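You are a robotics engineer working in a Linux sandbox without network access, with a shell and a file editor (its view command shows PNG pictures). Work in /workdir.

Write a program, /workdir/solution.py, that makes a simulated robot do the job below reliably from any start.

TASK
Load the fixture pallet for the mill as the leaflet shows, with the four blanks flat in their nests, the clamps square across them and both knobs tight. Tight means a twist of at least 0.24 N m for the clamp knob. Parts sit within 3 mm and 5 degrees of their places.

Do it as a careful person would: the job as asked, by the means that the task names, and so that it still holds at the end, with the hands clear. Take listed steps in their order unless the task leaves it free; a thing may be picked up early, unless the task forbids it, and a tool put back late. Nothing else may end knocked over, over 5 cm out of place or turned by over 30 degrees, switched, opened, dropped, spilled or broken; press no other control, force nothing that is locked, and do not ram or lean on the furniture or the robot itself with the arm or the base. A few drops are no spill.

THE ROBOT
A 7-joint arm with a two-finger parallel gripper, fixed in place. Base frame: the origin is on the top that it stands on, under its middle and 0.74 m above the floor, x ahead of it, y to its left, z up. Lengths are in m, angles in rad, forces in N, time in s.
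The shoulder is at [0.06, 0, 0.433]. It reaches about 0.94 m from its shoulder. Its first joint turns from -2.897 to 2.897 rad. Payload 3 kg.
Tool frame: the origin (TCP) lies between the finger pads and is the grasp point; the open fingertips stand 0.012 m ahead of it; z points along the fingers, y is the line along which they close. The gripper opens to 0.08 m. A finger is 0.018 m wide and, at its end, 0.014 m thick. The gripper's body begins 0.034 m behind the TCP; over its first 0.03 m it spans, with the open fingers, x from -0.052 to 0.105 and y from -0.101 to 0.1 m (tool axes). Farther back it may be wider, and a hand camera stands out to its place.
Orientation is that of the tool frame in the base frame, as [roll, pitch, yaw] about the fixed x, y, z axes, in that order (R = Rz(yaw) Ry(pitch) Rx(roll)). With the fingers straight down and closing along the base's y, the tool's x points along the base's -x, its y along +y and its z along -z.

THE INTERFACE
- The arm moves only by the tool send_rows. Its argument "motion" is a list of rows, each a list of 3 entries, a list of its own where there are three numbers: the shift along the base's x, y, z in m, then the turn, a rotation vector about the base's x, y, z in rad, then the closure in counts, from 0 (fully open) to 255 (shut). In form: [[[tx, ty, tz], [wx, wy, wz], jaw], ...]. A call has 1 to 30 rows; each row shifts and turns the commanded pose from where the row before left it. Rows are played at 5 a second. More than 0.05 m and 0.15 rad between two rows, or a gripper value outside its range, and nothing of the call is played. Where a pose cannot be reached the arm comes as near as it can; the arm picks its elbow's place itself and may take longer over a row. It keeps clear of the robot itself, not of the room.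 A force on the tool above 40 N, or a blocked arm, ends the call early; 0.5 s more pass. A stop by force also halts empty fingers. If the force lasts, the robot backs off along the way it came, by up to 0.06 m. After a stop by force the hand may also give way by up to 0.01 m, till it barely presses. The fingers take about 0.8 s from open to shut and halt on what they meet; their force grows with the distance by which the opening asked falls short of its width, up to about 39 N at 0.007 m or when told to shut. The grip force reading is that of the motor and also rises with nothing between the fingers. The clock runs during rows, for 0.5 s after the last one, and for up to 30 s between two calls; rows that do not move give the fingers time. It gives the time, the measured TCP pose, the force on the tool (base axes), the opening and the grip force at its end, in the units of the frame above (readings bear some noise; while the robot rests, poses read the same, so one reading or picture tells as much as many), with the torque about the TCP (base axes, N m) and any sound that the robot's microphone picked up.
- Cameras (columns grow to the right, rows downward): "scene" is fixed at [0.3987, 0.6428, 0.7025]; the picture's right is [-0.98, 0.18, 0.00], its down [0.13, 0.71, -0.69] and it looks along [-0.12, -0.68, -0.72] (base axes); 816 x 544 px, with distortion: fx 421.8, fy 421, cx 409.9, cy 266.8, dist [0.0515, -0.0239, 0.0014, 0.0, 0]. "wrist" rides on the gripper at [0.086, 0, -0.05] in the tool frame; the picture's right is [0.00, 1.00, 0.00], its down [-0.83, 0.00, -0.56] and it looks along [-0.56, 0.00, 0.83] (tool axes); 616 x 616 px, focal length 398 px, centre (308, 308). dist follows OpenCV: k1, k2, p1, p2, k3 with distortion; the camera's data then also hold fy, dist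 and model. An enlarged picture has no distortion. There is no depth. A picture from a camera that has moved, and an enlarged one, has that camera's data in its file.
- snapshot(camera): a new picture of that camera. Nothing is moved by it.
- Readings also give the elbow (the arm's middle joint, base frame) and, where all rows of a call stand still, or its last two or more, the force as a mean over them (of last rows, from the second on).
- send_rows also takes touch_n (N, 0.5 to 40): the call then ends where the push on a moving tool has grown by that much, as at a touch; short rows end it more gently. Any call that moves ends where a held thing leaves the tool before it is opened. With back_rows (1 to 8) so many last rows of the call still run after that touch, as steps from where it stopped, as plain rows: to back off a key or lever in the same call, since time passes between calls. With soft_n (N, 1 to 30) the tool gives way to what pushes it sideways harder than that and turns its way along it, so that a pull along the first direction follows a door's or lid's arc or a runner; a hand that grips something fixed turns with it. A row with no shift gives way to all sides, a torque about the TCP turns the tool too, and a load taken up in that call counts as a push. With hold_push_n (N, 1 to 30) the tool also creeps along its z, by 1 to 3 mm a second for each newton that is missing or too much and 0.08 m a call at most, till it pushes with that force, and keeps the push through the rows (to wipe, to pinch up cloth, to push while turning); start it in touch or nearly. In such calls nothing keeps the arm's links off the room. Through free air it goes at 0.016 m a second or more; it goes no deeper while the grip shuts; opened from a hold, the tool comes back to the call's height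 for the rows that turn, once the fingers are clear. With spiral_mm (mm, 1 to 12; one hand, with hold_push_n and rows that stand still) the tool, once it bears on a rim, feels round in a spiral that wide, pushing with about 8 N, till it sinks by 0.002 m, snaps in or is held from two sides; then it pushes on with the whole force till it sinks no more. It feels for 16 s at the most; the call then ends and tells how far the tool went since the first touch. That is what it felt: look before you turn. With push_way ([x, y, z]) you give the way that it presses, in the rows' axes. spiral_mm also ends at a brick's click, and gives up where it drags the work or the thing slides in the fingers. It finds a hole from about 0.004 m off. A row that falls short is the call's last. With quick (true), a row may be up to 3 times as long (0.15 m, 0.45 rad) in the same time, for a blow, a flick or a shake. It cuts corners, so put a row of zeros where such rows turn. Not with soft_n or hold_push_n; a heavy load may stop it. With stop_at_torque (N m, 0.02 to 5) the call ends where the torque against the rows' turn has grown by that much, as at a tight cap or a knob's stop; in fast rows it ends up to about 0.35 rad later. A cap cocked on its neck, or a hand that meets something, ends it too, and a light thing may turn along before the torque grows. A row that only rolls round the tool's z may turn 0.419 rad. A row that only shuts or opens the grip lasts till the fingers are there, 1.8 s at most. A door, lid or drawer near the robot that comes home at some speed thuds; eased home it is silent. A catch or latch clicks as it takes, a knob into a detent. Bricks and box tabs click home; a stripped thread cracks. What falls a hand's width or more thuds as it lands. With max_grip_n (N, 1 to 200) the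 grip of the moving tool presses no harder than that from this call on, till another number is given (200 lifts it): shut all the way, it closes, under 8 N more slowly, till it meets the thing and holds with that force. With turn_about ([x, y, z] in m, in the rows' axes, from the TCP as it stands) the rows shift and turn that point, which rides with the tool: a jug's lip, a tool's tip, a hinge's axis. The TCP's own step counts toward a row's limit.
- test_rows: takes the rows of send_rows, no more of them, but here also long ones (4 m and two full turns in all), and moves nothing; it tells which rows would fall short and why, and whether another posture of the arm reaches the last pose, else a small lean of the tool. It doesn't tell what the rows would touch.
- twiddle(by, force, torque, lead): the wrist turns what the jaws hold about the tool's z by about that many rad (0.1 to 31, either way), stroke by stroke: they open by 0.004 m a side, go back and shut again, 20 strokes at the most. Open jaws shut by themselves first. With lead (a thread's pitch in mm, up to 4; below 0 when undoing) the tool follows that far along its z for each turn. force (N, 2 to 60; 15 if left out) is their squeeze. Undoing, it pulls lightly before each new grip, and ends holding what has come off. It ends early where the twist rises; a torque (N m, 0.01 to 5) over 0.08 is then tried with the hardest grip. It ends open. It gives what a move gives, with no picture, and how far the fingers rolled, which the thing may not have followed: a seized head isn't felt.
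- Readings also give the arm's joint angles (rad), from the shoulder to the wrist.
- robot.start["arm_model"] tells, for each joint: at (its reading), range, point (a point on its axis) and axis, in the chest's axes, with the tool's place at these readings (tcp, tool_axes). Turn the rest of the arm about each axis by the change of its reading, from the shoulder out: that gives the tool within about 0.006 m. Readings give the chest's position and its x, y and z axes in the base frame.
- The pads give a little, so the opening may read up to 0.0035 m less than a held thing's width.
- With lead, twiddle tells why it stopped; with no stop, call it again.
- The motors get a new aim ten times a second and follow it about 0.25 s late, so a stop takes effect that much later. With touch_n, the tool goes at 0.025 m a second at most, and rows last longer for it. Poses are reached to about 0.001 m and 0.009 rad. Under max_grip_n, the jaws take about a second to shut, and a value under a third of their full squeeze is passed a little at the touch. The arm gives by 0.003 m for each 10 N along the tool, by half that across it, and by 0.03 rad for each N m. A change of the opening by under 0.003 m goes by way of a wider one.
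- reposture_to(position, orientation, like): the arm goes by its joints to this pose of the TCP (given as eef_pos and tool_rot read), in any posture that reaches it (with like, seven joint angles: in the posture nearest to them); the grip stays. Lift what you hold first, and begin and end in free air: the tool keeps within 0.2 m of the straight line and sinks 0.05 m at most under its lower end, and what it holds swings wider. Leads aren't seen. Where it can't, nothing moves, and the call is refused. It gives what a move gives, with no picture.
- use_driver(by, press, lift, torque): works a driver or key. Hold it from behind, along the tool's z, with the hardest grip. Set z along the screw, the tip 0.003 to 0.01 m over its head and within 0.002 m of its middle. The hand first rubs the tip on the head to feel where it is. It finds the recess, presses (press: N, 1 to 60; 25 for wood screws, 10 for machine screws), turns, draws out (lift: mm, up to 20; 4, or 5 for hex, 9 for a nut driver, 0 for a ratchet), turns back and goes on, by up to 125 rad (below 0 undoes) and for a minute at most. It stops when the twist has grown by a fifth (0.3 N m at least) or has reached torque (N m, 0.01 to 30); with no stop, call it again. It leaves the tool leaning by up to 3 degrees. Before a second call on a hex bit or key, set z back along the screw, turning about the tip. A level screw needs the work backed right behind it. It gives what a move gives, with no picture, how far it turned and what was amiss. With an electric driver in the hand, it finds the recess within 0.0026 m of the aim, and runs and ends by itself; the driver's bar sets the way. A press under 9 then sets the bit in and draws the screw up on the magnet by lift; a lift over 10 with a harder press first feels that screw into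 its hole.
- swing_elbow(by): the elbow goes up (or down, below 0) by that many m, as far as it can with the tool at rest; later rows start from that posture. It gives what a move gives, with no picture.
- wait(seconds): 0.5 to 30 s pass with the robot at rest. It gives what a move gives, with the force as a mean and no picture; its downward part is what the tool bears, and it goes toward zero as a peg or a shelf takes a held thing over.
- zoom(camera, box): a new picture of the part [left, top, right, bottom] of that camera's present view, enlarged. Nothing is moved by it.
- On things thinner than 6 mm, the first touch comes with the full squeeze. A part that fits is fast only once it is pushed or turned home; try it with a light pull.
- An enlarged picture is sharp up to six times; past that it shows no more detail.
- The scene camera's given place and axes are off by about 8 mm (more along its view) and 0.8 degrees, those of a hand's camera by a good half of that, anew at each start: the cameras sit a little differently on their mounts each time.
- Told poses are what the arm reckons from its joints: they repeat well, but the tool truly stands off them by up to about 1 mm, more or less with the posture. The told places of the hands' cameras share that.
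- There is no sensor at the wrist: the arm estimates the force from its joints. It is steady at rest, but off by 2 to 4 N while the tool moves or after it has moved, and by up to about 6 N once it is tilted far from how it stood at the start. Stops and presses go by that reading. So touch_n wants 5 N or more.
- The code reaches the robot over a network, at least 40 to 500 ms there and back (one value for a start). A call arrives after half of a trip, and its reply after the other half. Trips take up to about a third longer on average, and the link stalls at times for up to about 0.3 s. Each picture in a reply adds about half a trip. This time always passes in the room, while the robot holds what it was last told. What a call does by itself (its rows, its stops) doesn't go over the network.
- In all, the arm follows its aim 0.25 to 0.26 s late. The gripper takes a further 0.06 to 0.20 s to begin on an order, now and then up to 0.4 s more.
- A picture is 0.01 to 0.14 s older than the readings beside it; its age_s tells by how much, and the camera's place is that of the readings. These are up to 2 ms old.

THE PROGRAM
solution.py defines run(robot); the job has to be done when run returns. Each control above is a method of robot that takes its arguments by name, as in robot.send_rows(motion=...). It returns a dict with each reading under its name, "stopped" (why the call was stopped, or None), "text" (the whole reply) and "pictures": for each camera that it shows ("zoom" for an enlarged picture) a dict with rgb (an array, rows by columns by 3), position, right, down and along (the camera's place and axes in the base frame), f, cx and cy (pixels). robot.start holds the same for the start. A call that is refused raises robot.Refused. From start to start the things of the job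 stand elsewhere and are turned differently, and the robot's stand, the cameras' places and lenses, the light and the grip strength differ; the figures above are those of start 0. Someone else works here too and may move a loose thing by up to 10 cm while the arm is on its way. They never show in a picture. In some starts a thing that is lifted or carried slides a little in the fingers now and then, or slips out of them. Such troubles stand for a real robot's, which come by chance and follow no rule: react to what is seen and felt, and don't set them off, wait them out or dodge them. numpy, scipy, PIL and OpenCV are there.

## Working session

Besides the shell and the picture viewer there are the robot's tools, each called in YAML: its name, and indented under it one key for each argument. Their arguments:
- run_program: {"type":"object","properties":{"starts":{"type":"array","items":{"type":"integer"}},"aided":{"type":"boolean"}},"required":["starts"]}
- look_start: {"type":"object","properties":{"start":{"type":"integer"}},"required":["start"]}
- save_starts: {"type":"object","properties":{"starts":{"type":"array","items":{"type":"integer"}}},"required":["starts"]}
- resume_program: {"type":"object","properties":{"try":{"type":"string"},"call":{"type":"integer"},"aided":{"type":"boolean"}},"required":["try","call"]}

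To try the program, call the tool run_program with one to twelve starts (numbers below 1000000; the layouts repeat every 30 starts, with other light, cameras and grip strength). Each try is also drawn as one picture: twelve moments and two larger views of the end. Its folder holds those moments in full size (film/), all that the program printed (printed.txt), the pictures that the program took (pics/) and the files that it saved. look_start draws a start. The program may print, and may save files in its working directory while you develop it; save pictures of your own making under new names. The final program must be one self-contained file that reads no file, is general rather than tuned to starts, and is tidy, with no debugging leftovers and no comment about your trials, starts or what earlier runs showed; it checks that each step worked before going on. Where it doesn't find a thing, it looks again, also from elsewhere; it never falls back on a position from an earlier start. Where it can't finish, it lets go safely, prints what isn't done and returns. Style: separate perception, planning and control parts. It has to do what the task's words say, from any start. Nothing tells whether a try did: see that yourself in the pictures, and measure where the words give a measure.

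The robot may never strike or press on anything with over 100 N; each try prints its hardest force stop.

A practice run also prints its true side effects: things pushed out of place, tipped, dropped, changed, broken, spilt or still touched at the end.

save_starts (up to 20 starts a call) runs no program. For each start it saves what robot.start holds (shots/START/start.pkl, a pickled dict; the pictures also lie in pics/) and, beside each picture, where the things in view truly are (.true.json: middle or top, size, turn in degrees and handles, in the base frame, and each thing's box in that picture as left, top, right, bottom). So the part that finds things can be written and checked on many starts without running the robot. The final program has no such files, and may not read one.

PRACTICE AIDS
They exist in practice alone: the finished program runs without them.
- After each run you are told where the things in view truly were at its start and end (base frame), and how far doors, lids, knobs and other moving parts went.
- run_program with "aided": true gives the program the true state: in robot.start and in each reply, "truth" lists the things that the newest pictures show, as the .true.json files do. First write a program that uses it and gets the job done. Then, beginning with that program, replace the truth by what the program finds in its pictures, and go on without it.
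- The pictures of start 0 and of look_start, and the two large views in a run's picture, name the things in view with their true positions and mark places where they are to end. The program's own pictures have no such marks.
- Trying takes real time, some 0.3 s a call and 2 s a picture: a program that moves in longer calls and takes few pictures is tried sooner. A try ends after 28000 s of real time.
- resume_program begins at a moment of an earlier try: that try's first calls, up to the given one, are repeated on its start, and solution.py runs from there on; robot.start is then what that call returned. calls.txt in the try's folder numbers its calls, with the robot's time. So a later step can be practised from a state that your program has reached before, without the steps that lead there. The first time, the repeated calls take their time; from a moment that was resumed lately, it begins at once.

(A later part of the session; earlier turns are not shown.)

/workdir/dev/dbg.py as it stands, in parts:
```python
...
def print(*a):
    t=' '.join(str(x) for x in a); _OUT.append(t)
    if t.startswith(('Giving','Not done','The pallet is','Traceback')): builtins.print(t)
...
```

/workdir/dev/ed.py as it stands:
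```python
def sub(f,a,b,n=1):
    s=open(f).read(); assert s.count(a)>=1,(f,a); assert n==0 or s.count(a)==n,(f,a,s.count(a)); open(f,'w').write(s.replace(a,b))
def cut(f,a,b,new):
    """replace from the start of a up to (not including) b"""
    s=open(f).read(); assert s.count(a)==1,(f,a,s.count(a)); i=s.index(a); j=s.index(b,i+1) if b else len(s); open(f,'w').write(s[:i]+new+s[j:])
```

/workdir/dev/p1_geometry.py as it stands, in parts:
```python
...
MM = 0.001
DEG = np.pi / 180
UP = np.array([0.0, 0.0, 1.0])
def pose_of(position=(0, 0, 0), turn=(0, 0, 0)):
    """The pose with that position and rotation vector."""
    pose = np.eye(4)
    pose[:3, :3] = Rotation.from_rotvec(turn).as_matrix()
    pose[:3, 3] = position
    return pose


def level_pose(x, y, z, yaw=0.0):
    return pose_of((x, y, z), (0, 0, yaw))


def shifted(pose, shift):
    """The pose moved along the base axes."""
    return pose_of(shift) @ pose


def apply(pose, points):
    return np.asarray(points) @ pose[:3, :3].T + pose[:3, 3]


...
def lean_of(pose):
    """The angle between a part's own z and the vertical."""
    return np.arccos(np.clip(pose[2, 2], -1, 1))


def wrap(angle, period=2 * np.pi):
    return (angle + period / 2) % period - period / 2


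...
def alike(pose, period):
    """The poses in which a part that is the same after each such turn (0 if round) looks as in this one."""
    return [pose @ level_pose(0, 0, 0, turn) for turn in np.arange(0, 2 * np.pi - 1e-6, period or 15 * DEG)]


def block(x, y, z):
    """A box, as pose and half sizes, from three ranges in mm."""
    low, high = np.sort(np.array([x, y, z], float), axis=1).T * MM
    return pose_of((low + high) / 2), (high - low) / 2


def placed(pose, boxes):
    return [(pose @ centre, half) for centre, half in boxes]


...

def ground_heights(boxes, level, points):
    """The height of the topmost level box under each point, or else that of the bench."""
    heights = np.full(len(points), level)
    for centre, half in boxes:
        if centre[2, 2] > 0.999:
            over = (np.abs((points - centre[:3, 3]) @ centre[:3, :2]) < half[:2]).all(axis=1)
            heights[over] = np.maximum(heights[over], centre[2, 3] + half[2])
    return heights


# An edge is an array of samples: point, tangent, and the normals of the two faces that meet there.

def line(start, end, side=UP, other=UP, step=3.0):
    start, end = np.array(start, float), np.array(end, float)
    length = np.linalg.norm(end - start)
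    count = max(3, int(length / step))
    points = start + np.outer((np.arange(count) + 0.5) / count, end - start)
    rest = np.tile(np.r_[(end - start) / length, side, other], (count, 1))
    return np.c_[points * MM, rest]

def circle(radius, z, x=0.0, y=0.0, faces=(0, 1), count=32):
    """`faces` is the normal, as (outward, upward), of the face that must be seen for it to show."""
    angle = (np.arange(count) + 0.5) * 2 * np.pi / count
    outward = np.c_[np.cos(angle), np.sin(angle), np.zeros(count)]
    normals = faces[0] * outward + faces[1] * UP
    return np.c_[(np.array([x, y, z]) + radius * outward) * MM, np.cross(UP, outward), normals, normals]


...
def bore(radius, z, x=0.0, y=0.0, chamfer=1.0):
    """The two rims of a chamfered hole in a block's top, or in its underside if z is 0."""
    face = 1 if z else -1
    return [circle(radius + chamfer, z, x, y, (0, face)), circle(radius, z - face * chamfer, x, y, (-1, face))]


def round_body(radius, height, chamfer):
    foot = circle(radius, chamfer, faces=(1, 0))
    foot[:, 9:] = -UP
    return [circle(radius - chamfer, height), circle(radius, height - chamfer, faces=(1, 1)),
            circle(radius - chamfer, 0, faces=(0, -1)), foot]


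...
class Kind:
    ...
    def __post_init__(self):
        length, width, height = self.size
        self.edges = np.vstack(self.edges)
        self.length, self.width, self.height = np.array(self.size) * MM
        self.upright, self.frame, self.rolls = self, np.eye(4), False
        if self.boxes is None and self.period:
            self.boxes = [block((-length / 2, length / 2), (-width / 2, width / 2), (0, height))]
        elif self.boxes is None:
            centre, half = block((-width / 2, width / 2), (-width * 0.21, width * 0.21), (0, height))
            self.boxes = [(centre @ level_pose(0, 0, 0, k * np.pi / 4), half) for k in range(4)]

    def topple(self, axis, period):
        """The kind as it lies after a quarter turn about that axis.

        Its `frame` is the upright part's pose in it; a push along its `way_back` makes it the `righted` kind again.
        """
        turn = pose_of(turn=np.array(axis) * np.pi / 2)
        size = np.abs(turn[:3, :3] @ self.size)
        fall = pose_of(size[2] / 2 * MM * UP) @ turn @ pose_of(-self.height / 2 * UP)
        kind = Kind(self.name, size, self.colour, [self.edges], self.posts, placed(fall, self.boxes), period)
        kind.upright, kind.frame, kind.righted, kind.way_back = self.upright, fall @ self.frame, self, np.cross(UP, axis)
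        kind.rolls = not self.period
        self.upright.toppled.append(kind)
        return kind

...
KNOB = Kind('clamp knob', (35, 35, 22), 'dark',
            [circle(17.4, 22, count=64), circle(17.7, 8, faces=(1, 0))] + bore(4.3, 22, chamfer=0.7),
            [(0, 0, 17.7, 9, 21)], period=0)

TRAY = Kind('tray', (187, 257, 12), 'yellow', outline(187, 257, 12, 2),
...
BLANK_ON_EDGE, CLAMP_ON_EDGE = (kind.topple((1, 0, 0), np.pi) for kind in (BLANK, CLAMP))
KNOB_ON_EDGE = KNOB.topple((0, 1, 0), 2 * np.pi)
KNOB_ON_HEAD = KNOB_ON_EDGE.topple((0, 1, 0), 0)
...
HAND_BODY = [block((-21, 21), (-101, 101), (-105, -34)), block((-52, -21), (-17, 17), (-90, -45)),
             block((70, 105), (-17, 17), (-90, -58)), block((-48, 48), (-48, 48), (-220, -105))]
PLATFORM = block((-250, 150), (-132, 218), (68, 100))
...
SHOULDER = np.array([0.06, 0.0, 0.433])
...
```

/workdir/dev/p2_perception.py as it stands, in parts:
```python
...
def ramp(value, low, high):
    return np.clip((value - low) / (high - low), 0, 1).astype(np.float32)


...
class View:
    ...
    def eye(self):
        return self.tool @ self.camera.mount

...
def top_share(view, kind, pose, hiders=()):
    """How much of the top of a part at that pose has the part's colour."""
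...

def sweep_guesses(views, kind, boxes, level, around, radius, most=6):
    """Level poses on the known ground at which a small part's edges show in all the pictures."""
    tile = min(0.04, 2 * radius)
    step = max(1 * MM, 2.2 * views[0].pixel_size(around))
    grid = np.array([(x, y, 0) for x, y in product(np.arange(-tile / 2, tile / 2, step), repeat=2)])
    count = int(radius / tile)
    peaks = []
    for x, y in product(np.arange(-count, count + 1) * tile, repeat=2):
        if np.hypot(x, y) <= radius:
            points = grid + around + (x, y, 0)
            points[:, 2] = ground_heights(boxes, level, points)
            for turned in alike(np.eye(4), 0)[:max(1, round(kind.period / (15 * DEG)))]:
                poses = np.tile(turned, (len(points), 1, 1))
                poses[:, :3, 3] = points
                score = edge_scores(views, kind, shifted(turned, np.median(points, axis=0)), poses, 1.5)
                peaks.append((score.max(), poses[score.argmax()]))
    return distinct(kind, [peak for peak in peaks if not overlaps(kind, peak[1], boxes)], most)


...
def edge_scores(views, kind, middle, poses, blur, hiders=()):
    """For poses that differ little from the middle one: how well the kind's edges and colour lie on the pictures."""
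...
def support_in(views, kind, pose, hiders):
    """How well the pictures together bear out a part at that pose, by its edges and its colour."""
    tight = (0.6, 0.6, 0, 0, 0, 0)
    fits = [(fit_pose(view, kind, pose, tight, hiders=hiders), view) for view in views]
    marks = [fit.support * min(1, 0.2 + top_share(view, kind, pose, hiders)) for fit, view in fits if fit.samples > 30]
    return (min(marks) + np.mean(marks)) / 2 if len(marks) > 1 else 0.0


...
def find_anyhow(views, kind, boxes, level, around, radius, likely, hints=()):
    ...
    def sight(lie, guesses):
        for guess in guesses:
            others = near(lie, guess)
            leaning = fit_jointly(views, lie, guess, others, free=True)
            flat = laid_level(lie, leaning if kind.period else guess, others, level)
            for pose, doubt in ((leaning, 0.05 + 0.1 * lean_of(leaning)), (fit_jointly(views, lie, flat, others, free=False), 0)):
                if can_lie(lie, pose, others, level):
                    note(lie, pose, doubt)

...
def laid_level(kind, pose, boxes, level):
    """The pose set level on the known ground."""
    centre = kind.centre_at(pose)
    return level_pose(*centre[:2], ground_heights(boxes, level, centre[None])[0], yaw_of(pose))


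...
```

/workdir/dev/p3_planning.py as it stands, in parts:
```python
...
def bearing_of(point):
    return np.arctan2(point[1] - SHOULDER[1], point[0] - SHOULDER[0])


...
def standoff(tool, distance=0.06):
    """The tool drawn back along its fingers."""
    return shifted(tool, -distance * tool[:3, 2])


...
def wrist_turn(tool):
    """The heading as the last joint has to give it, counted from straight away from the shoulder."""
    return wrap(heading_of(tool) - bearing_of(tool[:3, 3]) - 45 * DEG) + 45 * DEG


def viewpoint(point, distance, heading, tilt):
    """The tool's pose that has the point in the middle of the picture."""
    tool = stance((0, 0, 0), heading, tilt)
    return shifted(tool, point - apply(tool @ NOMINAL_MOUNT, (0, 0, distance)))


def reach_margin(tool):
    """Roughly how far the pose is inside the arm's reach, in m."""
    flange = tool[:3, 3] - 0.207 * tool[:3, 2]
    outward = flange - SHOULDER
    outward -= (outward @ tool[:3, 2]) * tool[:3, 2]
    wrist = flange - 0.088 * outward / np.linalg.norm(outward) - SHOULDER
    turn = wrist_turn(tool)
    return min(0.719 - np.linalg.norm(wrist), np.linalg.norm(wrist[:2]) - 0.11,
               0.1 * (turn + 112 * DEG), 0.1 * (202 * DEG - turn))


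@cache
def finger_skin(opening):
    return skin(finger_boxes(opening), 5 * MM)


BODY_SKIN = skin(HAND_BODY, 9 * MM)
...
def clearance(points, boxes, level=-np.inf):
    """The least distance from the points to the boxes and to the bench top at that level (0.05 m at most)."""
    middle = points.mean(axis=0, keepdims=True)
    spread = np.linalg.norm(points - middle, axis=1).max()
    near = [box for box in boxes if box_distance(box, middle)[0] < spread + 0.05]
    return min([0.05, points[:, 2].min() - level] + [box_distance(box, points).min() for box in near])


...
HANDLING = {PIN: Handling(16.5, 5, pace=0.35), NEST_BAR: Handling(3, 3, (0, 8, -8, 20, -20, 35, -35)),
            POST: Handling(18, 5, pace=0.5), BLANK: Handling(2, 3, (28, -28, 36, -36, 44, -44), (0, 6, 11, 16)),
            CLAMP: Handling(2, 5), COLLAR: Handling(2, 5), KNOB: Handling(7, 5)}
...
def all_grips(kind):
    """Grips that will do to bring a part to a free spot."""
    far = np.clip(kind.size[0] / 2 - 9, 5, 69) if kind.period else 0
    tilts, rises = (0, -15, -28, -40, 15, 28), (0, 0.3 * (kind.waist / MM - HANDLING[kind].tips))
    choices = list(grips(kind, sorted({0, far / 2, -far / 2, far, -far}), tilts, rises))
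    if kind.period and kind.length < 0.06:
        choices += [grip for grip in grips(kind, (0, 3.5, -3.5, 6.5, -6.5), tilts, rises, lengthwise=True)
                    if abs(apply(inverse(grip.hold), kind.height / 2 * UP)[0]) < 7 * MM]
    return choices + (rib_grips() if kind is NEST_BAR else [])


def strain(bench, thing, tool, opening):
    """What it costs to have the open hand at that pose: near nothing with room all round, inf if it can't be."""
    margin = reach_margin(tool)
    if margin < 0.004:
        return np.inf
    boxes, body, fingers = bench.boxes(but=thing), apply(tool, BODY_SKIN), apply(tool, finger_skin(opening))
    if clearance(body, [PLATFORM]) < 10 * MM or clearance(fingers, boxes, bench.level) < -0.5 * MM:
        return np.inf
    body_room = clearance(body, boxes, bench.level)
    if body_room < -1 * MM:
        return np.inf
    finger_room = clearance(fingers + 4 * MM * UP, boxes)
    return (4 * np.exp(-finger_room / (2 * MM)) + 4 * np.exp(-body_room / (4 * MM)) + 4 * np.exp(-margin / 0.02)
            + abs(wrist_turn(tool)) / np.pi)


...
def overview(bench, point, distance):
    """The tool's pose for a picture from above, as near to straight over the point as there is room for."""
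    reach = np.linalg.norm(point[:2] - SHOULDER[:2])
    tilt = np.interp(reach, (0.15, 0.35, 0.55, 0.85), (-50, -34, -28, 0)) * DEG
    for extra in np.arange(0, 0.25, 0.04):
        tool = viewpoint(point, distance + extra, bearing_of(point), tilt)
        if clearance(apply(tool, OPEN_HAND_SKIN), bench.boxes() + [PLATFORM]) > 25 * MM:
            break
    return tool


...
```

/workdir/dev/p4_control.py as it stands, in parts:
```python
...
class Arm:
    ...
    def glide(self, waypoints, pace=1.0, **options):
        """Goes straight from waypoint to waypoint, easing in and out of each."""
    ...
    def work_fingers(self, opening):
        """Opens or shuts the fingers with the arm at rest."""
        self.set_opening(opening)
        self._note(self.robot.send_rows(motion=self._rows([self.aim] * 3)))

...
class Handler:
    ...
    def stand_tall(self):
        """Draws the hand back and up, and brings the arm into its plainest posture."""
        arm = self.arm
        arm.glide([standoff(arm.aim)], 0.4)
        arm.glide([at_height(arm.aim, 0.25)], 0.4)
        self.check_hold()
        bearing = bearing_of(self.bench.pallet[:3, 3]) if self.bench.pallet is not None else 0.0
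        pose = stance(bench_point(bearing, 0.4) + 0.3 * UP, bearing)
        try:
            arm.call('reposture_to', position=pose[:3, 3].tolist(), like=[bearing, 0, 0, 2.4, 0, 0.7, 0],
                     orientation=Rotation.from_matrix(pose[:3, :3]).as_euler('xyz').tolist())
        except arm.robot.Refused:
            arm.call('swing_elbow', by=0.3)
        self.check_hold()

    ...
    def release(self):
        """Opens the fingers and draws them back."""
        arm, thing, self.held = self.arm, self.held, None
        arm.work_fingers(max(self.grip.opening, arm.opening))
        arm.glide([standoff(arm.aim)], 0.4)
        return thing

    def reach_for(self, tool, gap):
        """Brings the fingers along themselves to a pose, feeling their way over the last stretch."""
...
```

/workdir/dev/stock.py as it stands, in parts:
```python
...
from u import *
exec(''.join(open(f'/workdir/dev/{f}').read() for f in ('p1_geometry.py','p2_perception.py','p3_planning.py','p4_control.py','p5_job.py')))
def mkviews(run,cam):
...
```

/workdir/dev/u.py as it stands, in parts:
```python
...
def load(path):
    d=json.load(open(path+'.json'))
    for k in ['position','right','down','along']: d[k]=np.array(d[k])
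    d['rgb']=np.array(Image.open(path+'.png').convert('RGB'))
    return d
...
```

```bash
cd /workdir/dev; python3 - <<'E'
from ed import *
f='p1_geometry.py'
sub(f,"block((-48, 48), (-48, 48), (-220, -105))]","block((-48, 48), (-48, 48), (-165, -105)),\n             block((-60, 60), (-60, 60), (-300, -165))]")
cut(f,"def ground_heights(","# An edge is an array",'''def ground_heights(boxes, level, points):
    """The height of the topmost level box under each point, or else that of the bench. Pegs do not count."""
    heights = np.full(len(points), level)
    low, high = points.min(axis=0), points.max(axis=0)
    for centre, half in boxes:
        if (centre[2, 2] > 0.999 and half[:2].max() > 6 * MM
                and np.linalg.norm((centre[:3, 3] - (low + high) / 2)[:2]) < np.linalg.norm(half + (high - low) / 2)):
            over = (np.abs((points - centre[:3, 3]) @ centre[:3, :2]) < half[:2]).all(axis=1)
            heights[over] = np.maximum(heights[over], centre[2, 3] + half[2])
    return heights


def drum(diameter, z):
    """Boxes that together fill an upright cylinder."""
    centre, half = block((-diameter / 2, diameter / 2), (-diameter * 0.21, diameter * 0.21), z)
    return [(centre @ level_pose(0, 0, 0, k * np.pi / 4), half) for k in range(4)]


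''')
sub(f,"""            centre, half = block((-width / 2, width / 2), (-width * 0.21, width * 0.21), (0, height))
            self.boxes = [(centre @ level_pose(0, 0, 0, k * np.pi / 4), half) for k in range(4)]
""","""            self.boxes = drum(width, (0, height))
""")
sub(f,"""    def topple(self, axis, period):
        \"\"\"The kind as it lies after a quarter turn about that axis.
""","""    def topple(self, axis, period, edges=(), posts=()):
        \"\"\"The kind as it lies after a quarter turn about that axis, with what more it shows then.
""")
sub(f,"[self.edges], self.posts, placed(fall, self.boxes), period)","[self.edges, *edges], [*self.posts, *posts],\n                    placed(fall, self.boxes), period)")
sub(f,"""            [(0, 0, 17.7, 9, 21)], period=0)
""","""            [(0, 0, 17.7, 9, 21)], drum(35, (8, 22)) + [block((-7, 7), (-7, 7), (0, 8))], period=0)
""")
sub(f,"KNOB_ON_EDGE = KNOB.topple((0, 1, 0), 2 * np.pi)","""KNOB_ON_EDGE = KNOB.topple((0, 1, 0), 2 * np.pi, [circle(17.4, 8, faces=(0, -1), count=48), *round_body(8, 8, 0.3)[2:],
                                                  *bore(4, 0, chamfer=0.5)], [(0, 0, 8, 0.5, 6)])""")
f='p2_perception.py'
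sub(f,"""            points[:, 2] = ground_heights(boxes, level, points)
            for turned in alike(np.eye(4), 0)[:max(1, round(kind.period / (15 * DEG)))]:
                poses = np.tile(turned, (len(points), 1, 1))
                poses[:, :3, 3] = points
                score = edge_scores(views, kind, shifted(turned, np.median(points, axis=0)), poses, 1.5)
""","""            points[:, 2] = ground_heights(boxes, level, points)
            for turned in alike(np.eye(4), 0)[:max(1, round(kind.period / (15 * DEG)))]:
                bridging = np.c_[points[:, :2], rest_heights(kind, turned, boxes, level, points)]
                places = np.vstack([points, bridging[bridging[:, 2] > points[:, 2] + 3 * MM]])
                poses = np.tile(turned, (len(places), 1, 1))
                poses[:, :3, 3] = places
                score = edge_scores(views, kind, shifted(turned, np.median(points, axis=0)), poses, 1.5)
""")
sub(f,"def sweep_guesses(",'''def rest_heights(kind, turned, boxes, level, points):
    """The heights at which a level part, turned like that and lowered at each point, first meets known ground."""
    across = np.array([-0.9, -0.5, 0, 0.5, 0.9] if kind.rolls else [-0.7, 0, 0.7])
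    sag = kind.height / 2 * (1 - np.sqrt(1 - across ** 2)) * kind.rolls
    feet = apply(turned, [(x * kind.length, y * kind.width / 2, z) for x in (-0.35, 0.35) for y, z in zip(across, sag)])
    heights = ground_heights(boxes, level, (points[:, None] + feet).reshape(-1, 3)).reshape(len(points), -1)
    return (heights - feet[:, 2]).max(axis=1)


def sweep_guesses(''')
sub(f,"""    marks = [fit.support * min(1, 0.2 + top_share(view, kind, pose, hiders)) for fit, view in fits if fit.samples > 30]
    return (min(marks) + np.mean(marks)) / 2 if len(marks) > 1 else 0.0
""","""    marks = np.array([(fit.support, top_share(view, kind, pose, hiders)) for fit, view in fits if fit.samples > 30])
    if len(marks) < 2:
        return 0.0
    return (marks[:, 0].min() + marks[:, 0].mean()) / 2 * min(1, 0.2 + 1.2 * marks[:, 1].mean())
""")
sub(f,"flat = laid_level(lie, leaning if kind.period else guess, others, level)","flat = laid_level(lie, leaning, others, level) if kind.period or lean_of(guess) > 1 * DEG else guess")
f='p3_planning.py'
sub(f,"(0, 0.3 * (kind.waist / MM - HANDLING[kind].tips))","np.array([0, 0.3, 0.6, 0.95][:4 if kind.rolls else 3])\n    rises *= kind.waist / MM - HANDLING[kind].tips")
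cut(f,"def reach_margin(","@cache\ndef finger_skin",'''def wrist_of(tool):
    """Roughly where the middle of the wrist is, from the shoulder."""
    flange = tool[:3, 3] - 0.207 * tool[:3, 2] - SHOULDER
    outward = flange - (flange @ tool[:3, 2]) * tool[:3, 2]
    return flange - 0.088 * outward / np.linalg.norm(outward)


def reach_margin(tool):
    """Roughly how far the pose is inside the arm's reach, in m."""
    wrist, turn = wrist_of(tool), wrist_turn(tool)
    return min(0.719 - np.linalg.norm(wrist), np.linalg.norm(wrist[:2]) - 0.11,
               0.1 * (turn + 112 * DEG), 0.1 * (202 * DEG - turn))


def back_bend(tool):
    """Roughly how far the wrist is bent back with the elbow up; its joint ends at 33 degrees."""
    wrist, upper_arm, forearm = wrist_of(tool), 0.3266, 0.3928
    span, level = np.linalg.norm(wrist), np.linalg.norm(wrist[:2])
    slope = np.arctan2(level, wrist[2]) + 12.1 * DEG + np.arccos(
        np.clip((span ** 2 + forearm ** 2 - upper_arm ** 2) / (2 * span * forearm), -1, 1))
    return wrap(slope - np.arctan2(tool[:2, 2] @ wrist[:2] / level, tool[2, 2]))


''')
sub(f,"""            + abs(wrist_turn(tool)) / np.pi)""","""            + abs(wrist_turn(tool)) / np.pi + 8 * ramp(back_bend(tool), 24 * DEG, 34 * DEG))""")
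sub(f,"""    for extra in np.arange(0, 0.25, 0.04):
        tool = viewpoint(point, distance + extra, bearing_of(point), tilt)
""","""    for slant, extra in product((0, 22 * DEG), np.arange(0, 0.25, 0.04)):
        tool = viewpoint(point, distance + extra, bearing_of(point), tilt + slant)
""")
f='p4_control.py'
sub(f,"""        \"\"\"Draws the hand back and up, and brings the arm into its plainest posture.\"\"\"
        arm = self.arm
        arm.glide([standoff(arm.aim)], 0.4)
""","""        \"\"\"Raises the hand, and brings the arm into its plainest posture.\"\"\"
        arm = self.arm
""")
sub(f,"""        arm.work_fingers(max(self.grip.opening, arm.opening))
        arm.glide([standoff(arm.aim)], 0.4)
        return thing
""","""        arm.work_fingers(max(self.grip.opening, arm.opening))
        has_room = clearance(apply(standoff(arm.aim), BODY_SKIN), self.bench.leaflet) > 0
        arm.glide([standoff(arm.aim) if has_room else shifted(arm.aim, 0.06 * UP)], 0.4)
        return thing
""")
E
cat > t6.py <<'E'
from stock import *
L=pickle.load(open('../runs/027_start8/log.pkl','rb'))
for n in (151,208,211,212,214,445,448,100,600):
    f=[e for e in L if e['n']<=n and 'eef_pos' in e][-1]; T=pose_of(f['eef_pos'],Rotation.from_euler('xyz',f['tool_rot']).as_rotvec()); print(n,np.round(f['joint angles'],2)[[2,4,5]],round(-back_bend(T),2))
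E
python3 t6.py; python3 rs.py /tmp/m.png 027_start7:11 027_start7:36 027_start8:5 027_start7:13 > /tmp/a.txt & python3 rs.py /tmp/m2.png 027_start8:15 027_start8:16 027_start8:33 027_start8:50; wait; cat /tmp/a.txt; python3 mont.py /tmp/m.png 1 1440 /tmp/m.png /tmp/m2.png
```

```text
151 [-0.14  0.08  1.55] 1.55
208 [-0.23  0.15  1.46] 1.46
211 [ 0.26  0.3  -0.45] -0.44
212 [ 0.14  0.06 -0.57] -0.57
214 [0.02 0.   1.52] 1.52
445 [ 0.68  0.84 -0.57] -0.44
448 [ 0.06  0.09 -0.58] -0.58
100 [-0.01  0.02  0.19] 0.19
600 [-0.86  0.8   1.18] 0.92
027_start8:15 61s knob#0(574,69,62 l0)0.68 knob#0(547,70,66 l0)0.22 knob(547,70,31 l0)0.21
027_start8:16 12s knob#0(573,68,62 l0)0.58
027_start8:33 28s knob#0(574,68,62 l0)0.55 knob#1(650,167,31 l0)0.32 knob(547,69,34 l13)0.23
027_start8:50 12s knob#0(573,68,62 l0)0.63
027_start7:11 21s collar#0(507,100,50 l0)0.63 collar(617,179,75 l0)0.45 collar#0(536,65,55 l7)0.37
027_start7:36 12s collar#0(509,102,50 l0)0.52 collar(499,109,27 l0)0.14
027_start8:5 10s post(441,214,19 l0)0.63
027_start7:13 11s collar#0(508,101,47 l2)0.46 collar(492,114,27 l0)0.15
```

View /tmp/m.png

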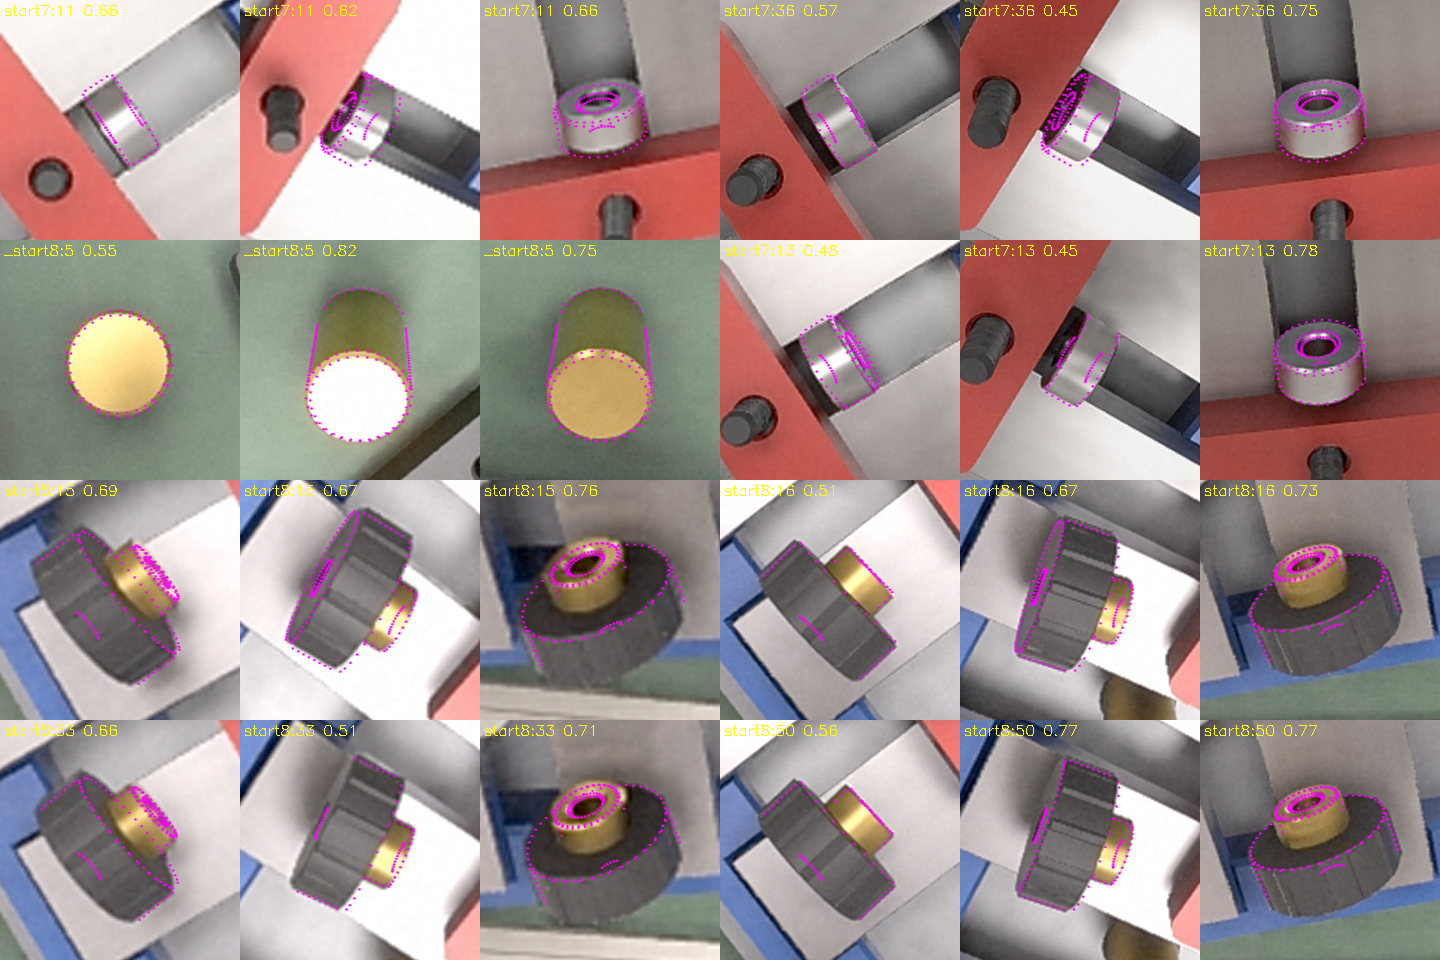

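```bash
cd /workdir/dev; wc -l p*.py; cat p1_geometry.py; cat build.sh resume.sh sum.sh
```

```text
   312 p1_geometry.py
   602 p2_perception.py
   492 p3_planning.py
   364 p4_control.py
   290 p5_job.py
  2060 total
"""Loads the fixture pallet as its leaflet shows.

Dowel pins, nest bars, setting post, blanks, clamps, collars and knobs go on in that order.
The file has five parts: geometry, perception, planning, control and the job itself.
Poses are 4 x 4 matrices in the base frame; a part's origin is the middle of its underside.
"""
from collections import Counter
from dataclasses import dataclass, field, replace
from functools import cache, cached_property
from itertools import islice, product

import cv2
import numpy as np
from scipy.optimize import least_squares
from scipy.spatial.transform import Rotation

# ======================================================================================
# Geometry: poses, and the shapes of the hand and the parts
# ======================================================================================

MM = 0.001
DEG = np.pi / 180
UP = np.array([0.0, 0.0, 1.0])


def pose_of(position=(0, 0, 0), turn=(0, 0, 0)):
    """The pose with that position and rotation vector."""
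    pose = np.eye(4)
    pose[:3, :3] = Rotation.from_rotvec(turn).as_matrix()
    pose[:3, 3] = position
    return pose


def level_pose(x, y, z, yaw=0.0):
    return pose_of((x, y, z), (0, 0, yaw))


def shifted(pose, shift):
    """The pose moved along the base axes."""
    return pose_of(shift) @ pose


def apply(pose, points):
    return np.asarray(points) @ pose[:3, :3].T + pose[:3, 3]


def inverse(pose):
    return np.linalg.inv(pose)


def turn_between(start, end):
    """The rotation vector, in the base axes, that takes one orientation to the other."""
    return Rotation.from_matrix(end[:3, :3] @ start[:3, :3].T).as_rotvec()


def yaw_of(pose):
    return np.arctan2(pose[1, 0], pose[0, 0])


def lean_of(pose):
    """The angle between a part's own z and the vertical."""
    return np.arccos(np.clip(pose[2, 2], -1, 1))


def wrap(angle, period=2 * np.pi):
    return (angle + period / 2) % period - period / 2


def apart(first, second):
    """The level distance between two poses."""
    return np.linalg.norm(first[:2, 3] - second[:2, 3])


def alike(pose, period):
    """The poses in which a part that is the same after each such turn (0 if round) looks as in this one."""
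    return [pose @ level_pose(0, 0, 0, turn) for turn in np.arange(0, 2 * np.pi - 1e-6, period or 15 * DEG)]


def block(x, y, z):
    """A box, as pose and half sizes, from three ranges in mm."""
    low, high = np.sort(np.array([x, y, z], float), axis=1).T * MM
    return pose_of((low + high) / 2), (high - low) / 2


def placed(pose, boxes):
    return [(pose @ centre, half) for centre, half in boxes]


def box_distance(box, points):
    """How far the points are outside the box (below zero inside)."""
    centre, half = box
    excess = np.abs((points - centre[:3, 3]) @ centre[:3, :3]) - half
    return np.linalg.norm(np.maximum(excess, 0), axis=1) + np.minimum(excess.max(axis=1), 0)


def box_hides(box, eye, points):
    """Which of the points lie behind the box, seen from the eye."""
    centre, half = box
    start = (eye - centre[:3, 3]) @ centre[:3, :3]
    rays = (points - eye) @ centre[:3, :3] + 1e-12
    first, second = (-half - start) / rays, (half - start) / rays
    enters, leaves = np.minimum(first, second).max(axis=1), np.maximum(first, second).min(axis=1)
    return (enters < leaves) & (leaves > 0) & ((1 - enters) * np.linalg.norm(rays, axis=1) > 1.5 * MM)


def skin(boxes, spacing):
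    """Points spread over the faces of the boxes."""
    points = []
    for centre, half in boxes:
        grid = np.array(list(product(*[np.linspace(-h, h, int(2 * h / spacing) + 2) for h in half])))
        points.append(apply(centre, grid[(np.abs(np.abs(grid) - half) < 1e-9).any(axis=1)]))
    return np.vstack(points)


def filling(boxes):
    """Points spread through the insides of the boxes."""
    grid = np.array(list(product((-0.75, -0.25, 0.25, 0.75), repeat=3)))
    return np.vstack([apply(centre, grid * half) for centre, half in boxes])


def ground_heights(boxes, level, points):
    """The height of the topmost level box under each point, or else that of the bench. Pegs do not count."""
    heights = np.full(len(points), level)
    low, high = points.min(axis=0), points.max(axis=0)
    for centre, half in boxes:
        if (centre[2, 2] > 0.999 and half[:2].max() > 6 * MM
                and np.linalg.norm((centre[:3, 3] - (low + high) / 2)[:2]) < np.linalg.norm(half + (high - low) / 2)):
            over = (np.abs((points - centre[:3, 3]) @ centre[:3, :2]) < half[:2]).all(axis=1)
            heights[over] = np.maximum(heights[over], centre[2, 3] + half[2])
    return heights


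def drum(diameter, z):
    """Boxes that together fill an upright cylinder."""
    centre, half = block((-diameter / 2, diameter / 2), (-diameter * 0.21, diameter * 0.21), z)
    return [(centre @ level_pose(0, 0, 0, k * np.pi / 4), half) for k in range(4)]


# An edge is an array of samples: point, tangent, and the normals of the two faces that meet there.

def line(start, end, side=UP, other=UP, step=3.0):
    start, end = np.array(start, float), np.array(end, float)
    length = np.linalg.norm(end - start)
    count = max(3, int(length / step))
    points = start + np.outer((np.arange(count) + 0.5) / count, end - start)
    rest = np.tile(np.r_[(end - start) / length, side, other], (count, 1))
    return np.c_[points * MM, rest]


def circle(radius, z, x=0.0, y=0.0, faces=(0, 1), count=32):
    """`faces` is the normal, as (outward, upward), of the face that must be seen for it to show."""
    angle = (np.arange(count) + 0.5) * 2 * np.pi / count
    outward = np.c_[np.cos(angle), np.sin(angle), np.zeros(count)]
    normals = faces[0] * outward + faces[1] * UP
    return np.c_[(np.array([x, y, z]) + radius * outward) * MM, np.cross(UP, outward), normals, normals]


def outline(length, width, z, corner=0.0, step=3.0):
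    """The edges of a block's top, or of its underside if z is 0."""
    x, y, face = length / 2, width / 2, UP if z else -UP
    return [edge for sign in (-1, 1) for edge in (
        line((corner - x, sign * y, z), (x - corner, sign * y, z), (0, sign, 0), face, step),
        line((sign * x, corner - y, z), (sign * x, y - corner, z), (sign, 0, 0), face, min(step, 1.5)))]


def uprights(length, width, height):
    """The edges at a block's four corners."""
    return [line((x * length / 2, y * width / 2, 1), (x * length / 2, y * width / 2, height - 1), (0, y, 0), (0, y, 0), 2)
            for x, y in product((-1, 1), repeat=2)]


def bore(radius, z, x=0.0, y=0.0, chamfer=1.0):
    """The two rims of a chamfered hole in a block's top, or in its underside if z is 0."""
    face = 1 if z else -1
    return [circle(radius + chamfer, z, x, y, (0, face)), circle(radius, z - face * chamfer, x, y, (-1, face))]


def round_body(radius, height, chamfer):
    foot = circle(radius, chamfer, faces=(1, 0))
    foot[:, 9:] = -UP
    return [circle(radius - chamfer, height), circle(radius, height - chamfer, faces=(1, 1)),
            circle(radius - chamfer, 0, faces=(0, -1)), foot]


@dataclass(eq=False)
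class Kind:
    """A kind of thing: its size in mm, and what the camera and the hand can meet of it."""
    name: str
    size: tuple
    colour: str
    edges: list
    posts: list = field(default_factory=list)    # upright cylinders: x, y, radius, from z, to z
    boxes: list = None
    period: float = np.pi                        # the turn after which it is alike; 0 if round
    toppled: list = field(default_factory=list)  # the kinds that it becomes when it has fallen over

    def __post_init__(self):
        length, width, height = self.size
        self.edges = np.vstack(self.edges)
        self.length, self.width, self.height = np.array(self.size) * MM
        self.upright, self.frame, self.rolls = self, np.eye(4), False
        if self.boxes is None and self.period:
            self.boxes = [block((-length / 2, length / 2), (-width / 2, width / 2), (0, height))]
        elif self.boxes is None:
            self.boxes = drum(width, (0, height))

    def topple(self, axis, period, edges=(), posts=()):
        """The kind as it lies after a quarter turn about that axis, with what more it shows then.

        Its `frame` is the upright part's pose in it; a push along its `way_back` makes it the `righted` kind again.
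        """
        turn = pose_of(turn=np.array(axis) * np.pi / 2)
        size = np.abs(turn[:3, :3] @ self.size)
        fall = pose_of(size[2] / 2 * MM * UP) @ turn @ pose_of(-self.height / 2 * UP)
        kind = Kind(self.name, size, self.colour, [self.edges, *edges], [*self.posts, *posts],
                    placed(fall, self.boxes), period)
        kind.upright, kind.frame, kind.righted, kind.way_back = self.upright, fall @ self.frame, self, np.cross(UP, axis)
        kind.rolls = not self.period
        self.upright.toppled.append(kind)
        return kind

    def centre_at(self, pose):
        return apply(pose, self.height / 2 * UP)

    @property
    def waist(self):
        """The height of the outline that is seen from above."""
        return self.height / 2 if self.rolls else self.height


HOLE_X, HOLE_Y = 130.0, 72.5        # the pallet's corner holes, mm
STUD_X, STUD_TOP = 69.0, 76.0
NEST_X = (-98.0, -40.0, 40.0, 98.0)
RIB_WIDTH = 41.2 * MM               # of a nest bar, between its two inner nests
CORNERS = [(x * HOLE_X, y * HOLE_Y) for y in (1, -1) for x in (1, -1)]
RACK_X = (-60.0, -20.0, 20.0, 60.0)
LEAFLET_WIDTH, LEAFLET_LEAN = 0.42, 30 * DEG
RACK_FLOOR, TRAY_FLOOR = 5 * MM, 12 * MM


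def nest_bar_edges():
    """The nests open toward -y."""
    front, back = (0, -1, 0), (0, 1, 0)
    edges = [line((-119, 12.5, 18), (119, 12.5, 18), back)] + outline(282, 25, 0, 3, step=5) + uprights(282, 25, 12)
    for sign in (-1, 1):
        edges += bore(5.2, 12, sign * HOLE_X, chamfer=0.8) + bore(5.2, 0, sign * HOLE_X, chamfer=0.8)
        edges.append(line((sign * 141, -10, 12), (sign * 141, 10, 12), (sign, 0, 0), step=1.5))
        edges += [line((sign * 123, y, 12), (sign * 138, y, 12), (0, np.sign(y), 0)) for y in (-12.5, 12.5)]
    for x in NEST_X:
        edges.append(line((x - 20, 4.9, 18), (x + 20, 4.9, 18), front))
        edges.append(line((x - 18, -12.5, 12), (x + 18, -12.5, 12), front))
        for side in (-1, 1):
            inward = (-side, 0, 0)
            edges.append(line((x + side * 21.1, -10, 18), (x + side * 21.1, 4, 18), step=1.5))
            edges.append(line((x + side * 19.4, -11, 12), (x + side * 19.4, 2, 12), inward, inward, 1.5))
    return edges


PALLET = Kind('pallet', (300, 190, 20), 'grey',
              outline(300, 190, 20, 10, step=4) + outline(300, 190, 0, 10, step=12)
              + bore(12.3, 20) + [rim for x, y in CORNERS for rim in bore(5.2, 20, x, y)],
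              posts=[(x, 0, 3.9, 22, STUD_TOP - 2) for x in (-STUD_X, STUD_X)],
              boxes=[block((-150, 150), (-95, 95), (0, 20))]
              + [block((x - 4, x + 4), (-4, 4), (20, STUD_TOP)) for x in (-STUD_X, STUD_X)])
RACK = Kind('pin rack', (152, 32, 14), 'dark',
            outline(152, 32, 14, 5) + outline(152, 32, 0, 5))
PIN = Kind('dowel pin', (10, 10, 28), 'steel', round_body(5, 28, 1), [(0, 0, 5, 2, 26)], period=0)
NEST_BAR = Kind('nest bar', (282, 25, 18), 'blue', nest_bar_edges(), period=2 * np.pi,
                boxes=[block((-141, 141), (-12.5, 12.5), (0, 12)), block((-120, 120), (3, 12.5), (12, 18))]
                + [block(x, (-12.5, 3), (12, 18)) for x in ((-20.5, 20.5), (59.5, 78.5), (-59.5, -78.5))])
POST = Kind('setting post', (24, 24, 38), 'yellow', round_body(12, 38, 1), [(0, 0, 12, 2, 36)], period=0)
BLANK = Kind('blank', (150, 38, 12), 'grey', outline(150, 38, 12, 1) + outline(150, 38, 0, 1))
CLAMP = Kind('bridge clamp', (80, 24, 14), 'red',
             outline(80, 24, 14, 4, step=2) + outline(80, 24, 0, 4) + bore(4.3, 14) + bore(4.3, 0))
COLLAR = Kind('thrust collar', (22, 22, 10), 'grey', round_body(11, 10, 0.7) + bore(4.3, 10) + bore(4.3, 0),
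              [(0, 0, 11, 1, 9)], period=0)
KNOB = Kind('clamp knob', (35, 35, 22), 'dark',
            [circle(17.4, 22, count=64), circle(17.7, 8, faces=(1, 0))] + bore(4.3, 22, chamfer=0.7),
            [(0, 0, 17.7, 9, 21)], drum(35, (8, 22)) + [block((-7, 7), (-7, 7), (0, 8))], period=0)

TRAY = Kind('tray', (187, 257, 12), 'yellow', outline(187, 257, 12, 2),
            boxes=[block((-93.5, 93.5), (-130, 130), (0, 12))]
            + [block((x - 2, x + 2), (y + side - 2, y + side + 2), (12, 22))
               for x, y, side in product((-58.5, 58.5), (-96, -32, 32, 96), (-22.5, 22.5))])

LYING_PIN, LYING_POST, COLLAR_ON_EDGE = (kind.topple((0, 1, 0), np.pi) for kind in (PIN, POST, COLLAR))
BLANK_ON_EDGE, CLAMP_ON_EDGE = (kind.topple((1, 0, 0), np.pi) for kind in (BLANK, CLAMP))
KNOB_ON_EDGE = KNOB.topple((0, 1, 0), 2 * np.pi, [circle(17.4, 8, faces=(0, -1), count=48), *round_body(8, 8, 0.3)[2:],
                                                  *bore(4, 0, chamfer=0.5)], [(0, 0, 8, 0.5, 6)])
KNOB_ON_HEAD = KNOB_ON_EDGE.topple((0, 1, 0), 0)
BAR_ON_FRONT, BAR_ON_BACK = (NEST_BAR.topple((sign, 0, 0), 2 * np.pi) for sign in (1, -1))
BAR_ON_TOP = BAR_ON_FRONT.topple((1, 0, 0), 2 * np.pi)

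# The hand, in the tool frame. The camera's mount is refined from pictures of the pallet.
FINGERTIP = 12 * MM
NOMINAL_MOUNT = pose_of((0.086, 0, -0.05), (0, -np.arctan2(0.562, 0.827), 0)) @ level_pose(0, 0, 0, np.pi / 2)
HAND_BODY = [block((-21, 21), (-101, 101), (-105, -34)), block((-52, -21), (-17, 17), (-90, -45)),
             block((70, 105), (-17, 17), (-90, -58)), block((-48, 48), (-48, 48), (-165, -105)),
             block((-60, 60), (-60, 60), (-300, -165))]
PLATFORM = block((-250, 150), (-132, 218), (68, 100))
COLUMN = block((-60, 190), (-130, 130), (100, 560))         # the arm's own first links
SHOULDER = np.array([0.06, 0.0, 0.433])


def finger_boxes(opening):
    gap = opening / MM / 2
    return [box for side in (-1, 1) for box in (
        block((-9, 9), (side * gap, side * (gap + 14)), (-8, 12)),
        block((-10, 10), (side * (gap + 5), side * (gap + 20)), (-16, -8)),
        block((-11, 11), (side * (gap + 5), side * (gap + 26)), (-36, -16)))]


#!/bin/bash
cd /workdir/dev; cat p1_geometry.py p2_perception.py p3_planning.py p4_control.py p5_job.py "$@" > ../solution.py; python3 -c "
import sys; sys.dont_write_bytecode=True; sys.path.insert(0,'/workdir'); import solution"
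#!/bin/bash
# resume.sh run step [last step] [extra.py]: builds a solution that continues that run at that step
cd /workdir/dev; python3 - "$1" "$2" "${3:-99}" <<'P'
import pickle,sys
st=pickle.load(open(f'/workdir/runs/{sys.argv[1]}/states.pkl','rb'))[int(sys.argv[2])]
open('/tmp/resume.py','w').write(f'\nRESUME=pickle.loads({pickle.dumps(st)!r})\nSTOP[0]={sys.argv[3]}\n'); print('call',st['call'])
P
./build.sh dbg.py /tmp/resume.py $4
#!/bin/bash
# short story of runs
for r in "$@"; do echo "## $r"; awk '/^== /{step=$2} /Setback|Giving|Not done|loaded and|Error|RELAY|DROP|FIND|STROKE|spiral_mm|fell short|limit at 40/{s=$0; gsub(/^ +/,"",s); gsub(/dowel |setting |bridge |thrust |clamp k|nest /,"",s); sub(/ hold \[[^]]*\]/,"",s); sub(/ tool \[[^]]*\] \[[^]]*\]/,"",s); sub(/ cost [-0-9.]*/,"",s); if (s ~ /^FIND/) {n=split(s,a," "); s=a[1]" "a[2]" "a[5]" "a[6]" "a[8]" "a[9]" "a[10]" "a[11]} if (s ~ /^\[/) sub(/F \[.*\] w/,"w",s); print "["step"] " substr(s,1,130)}' $r/dbg.txt | uniq -c | sed 's/^ *1 //'; done
```

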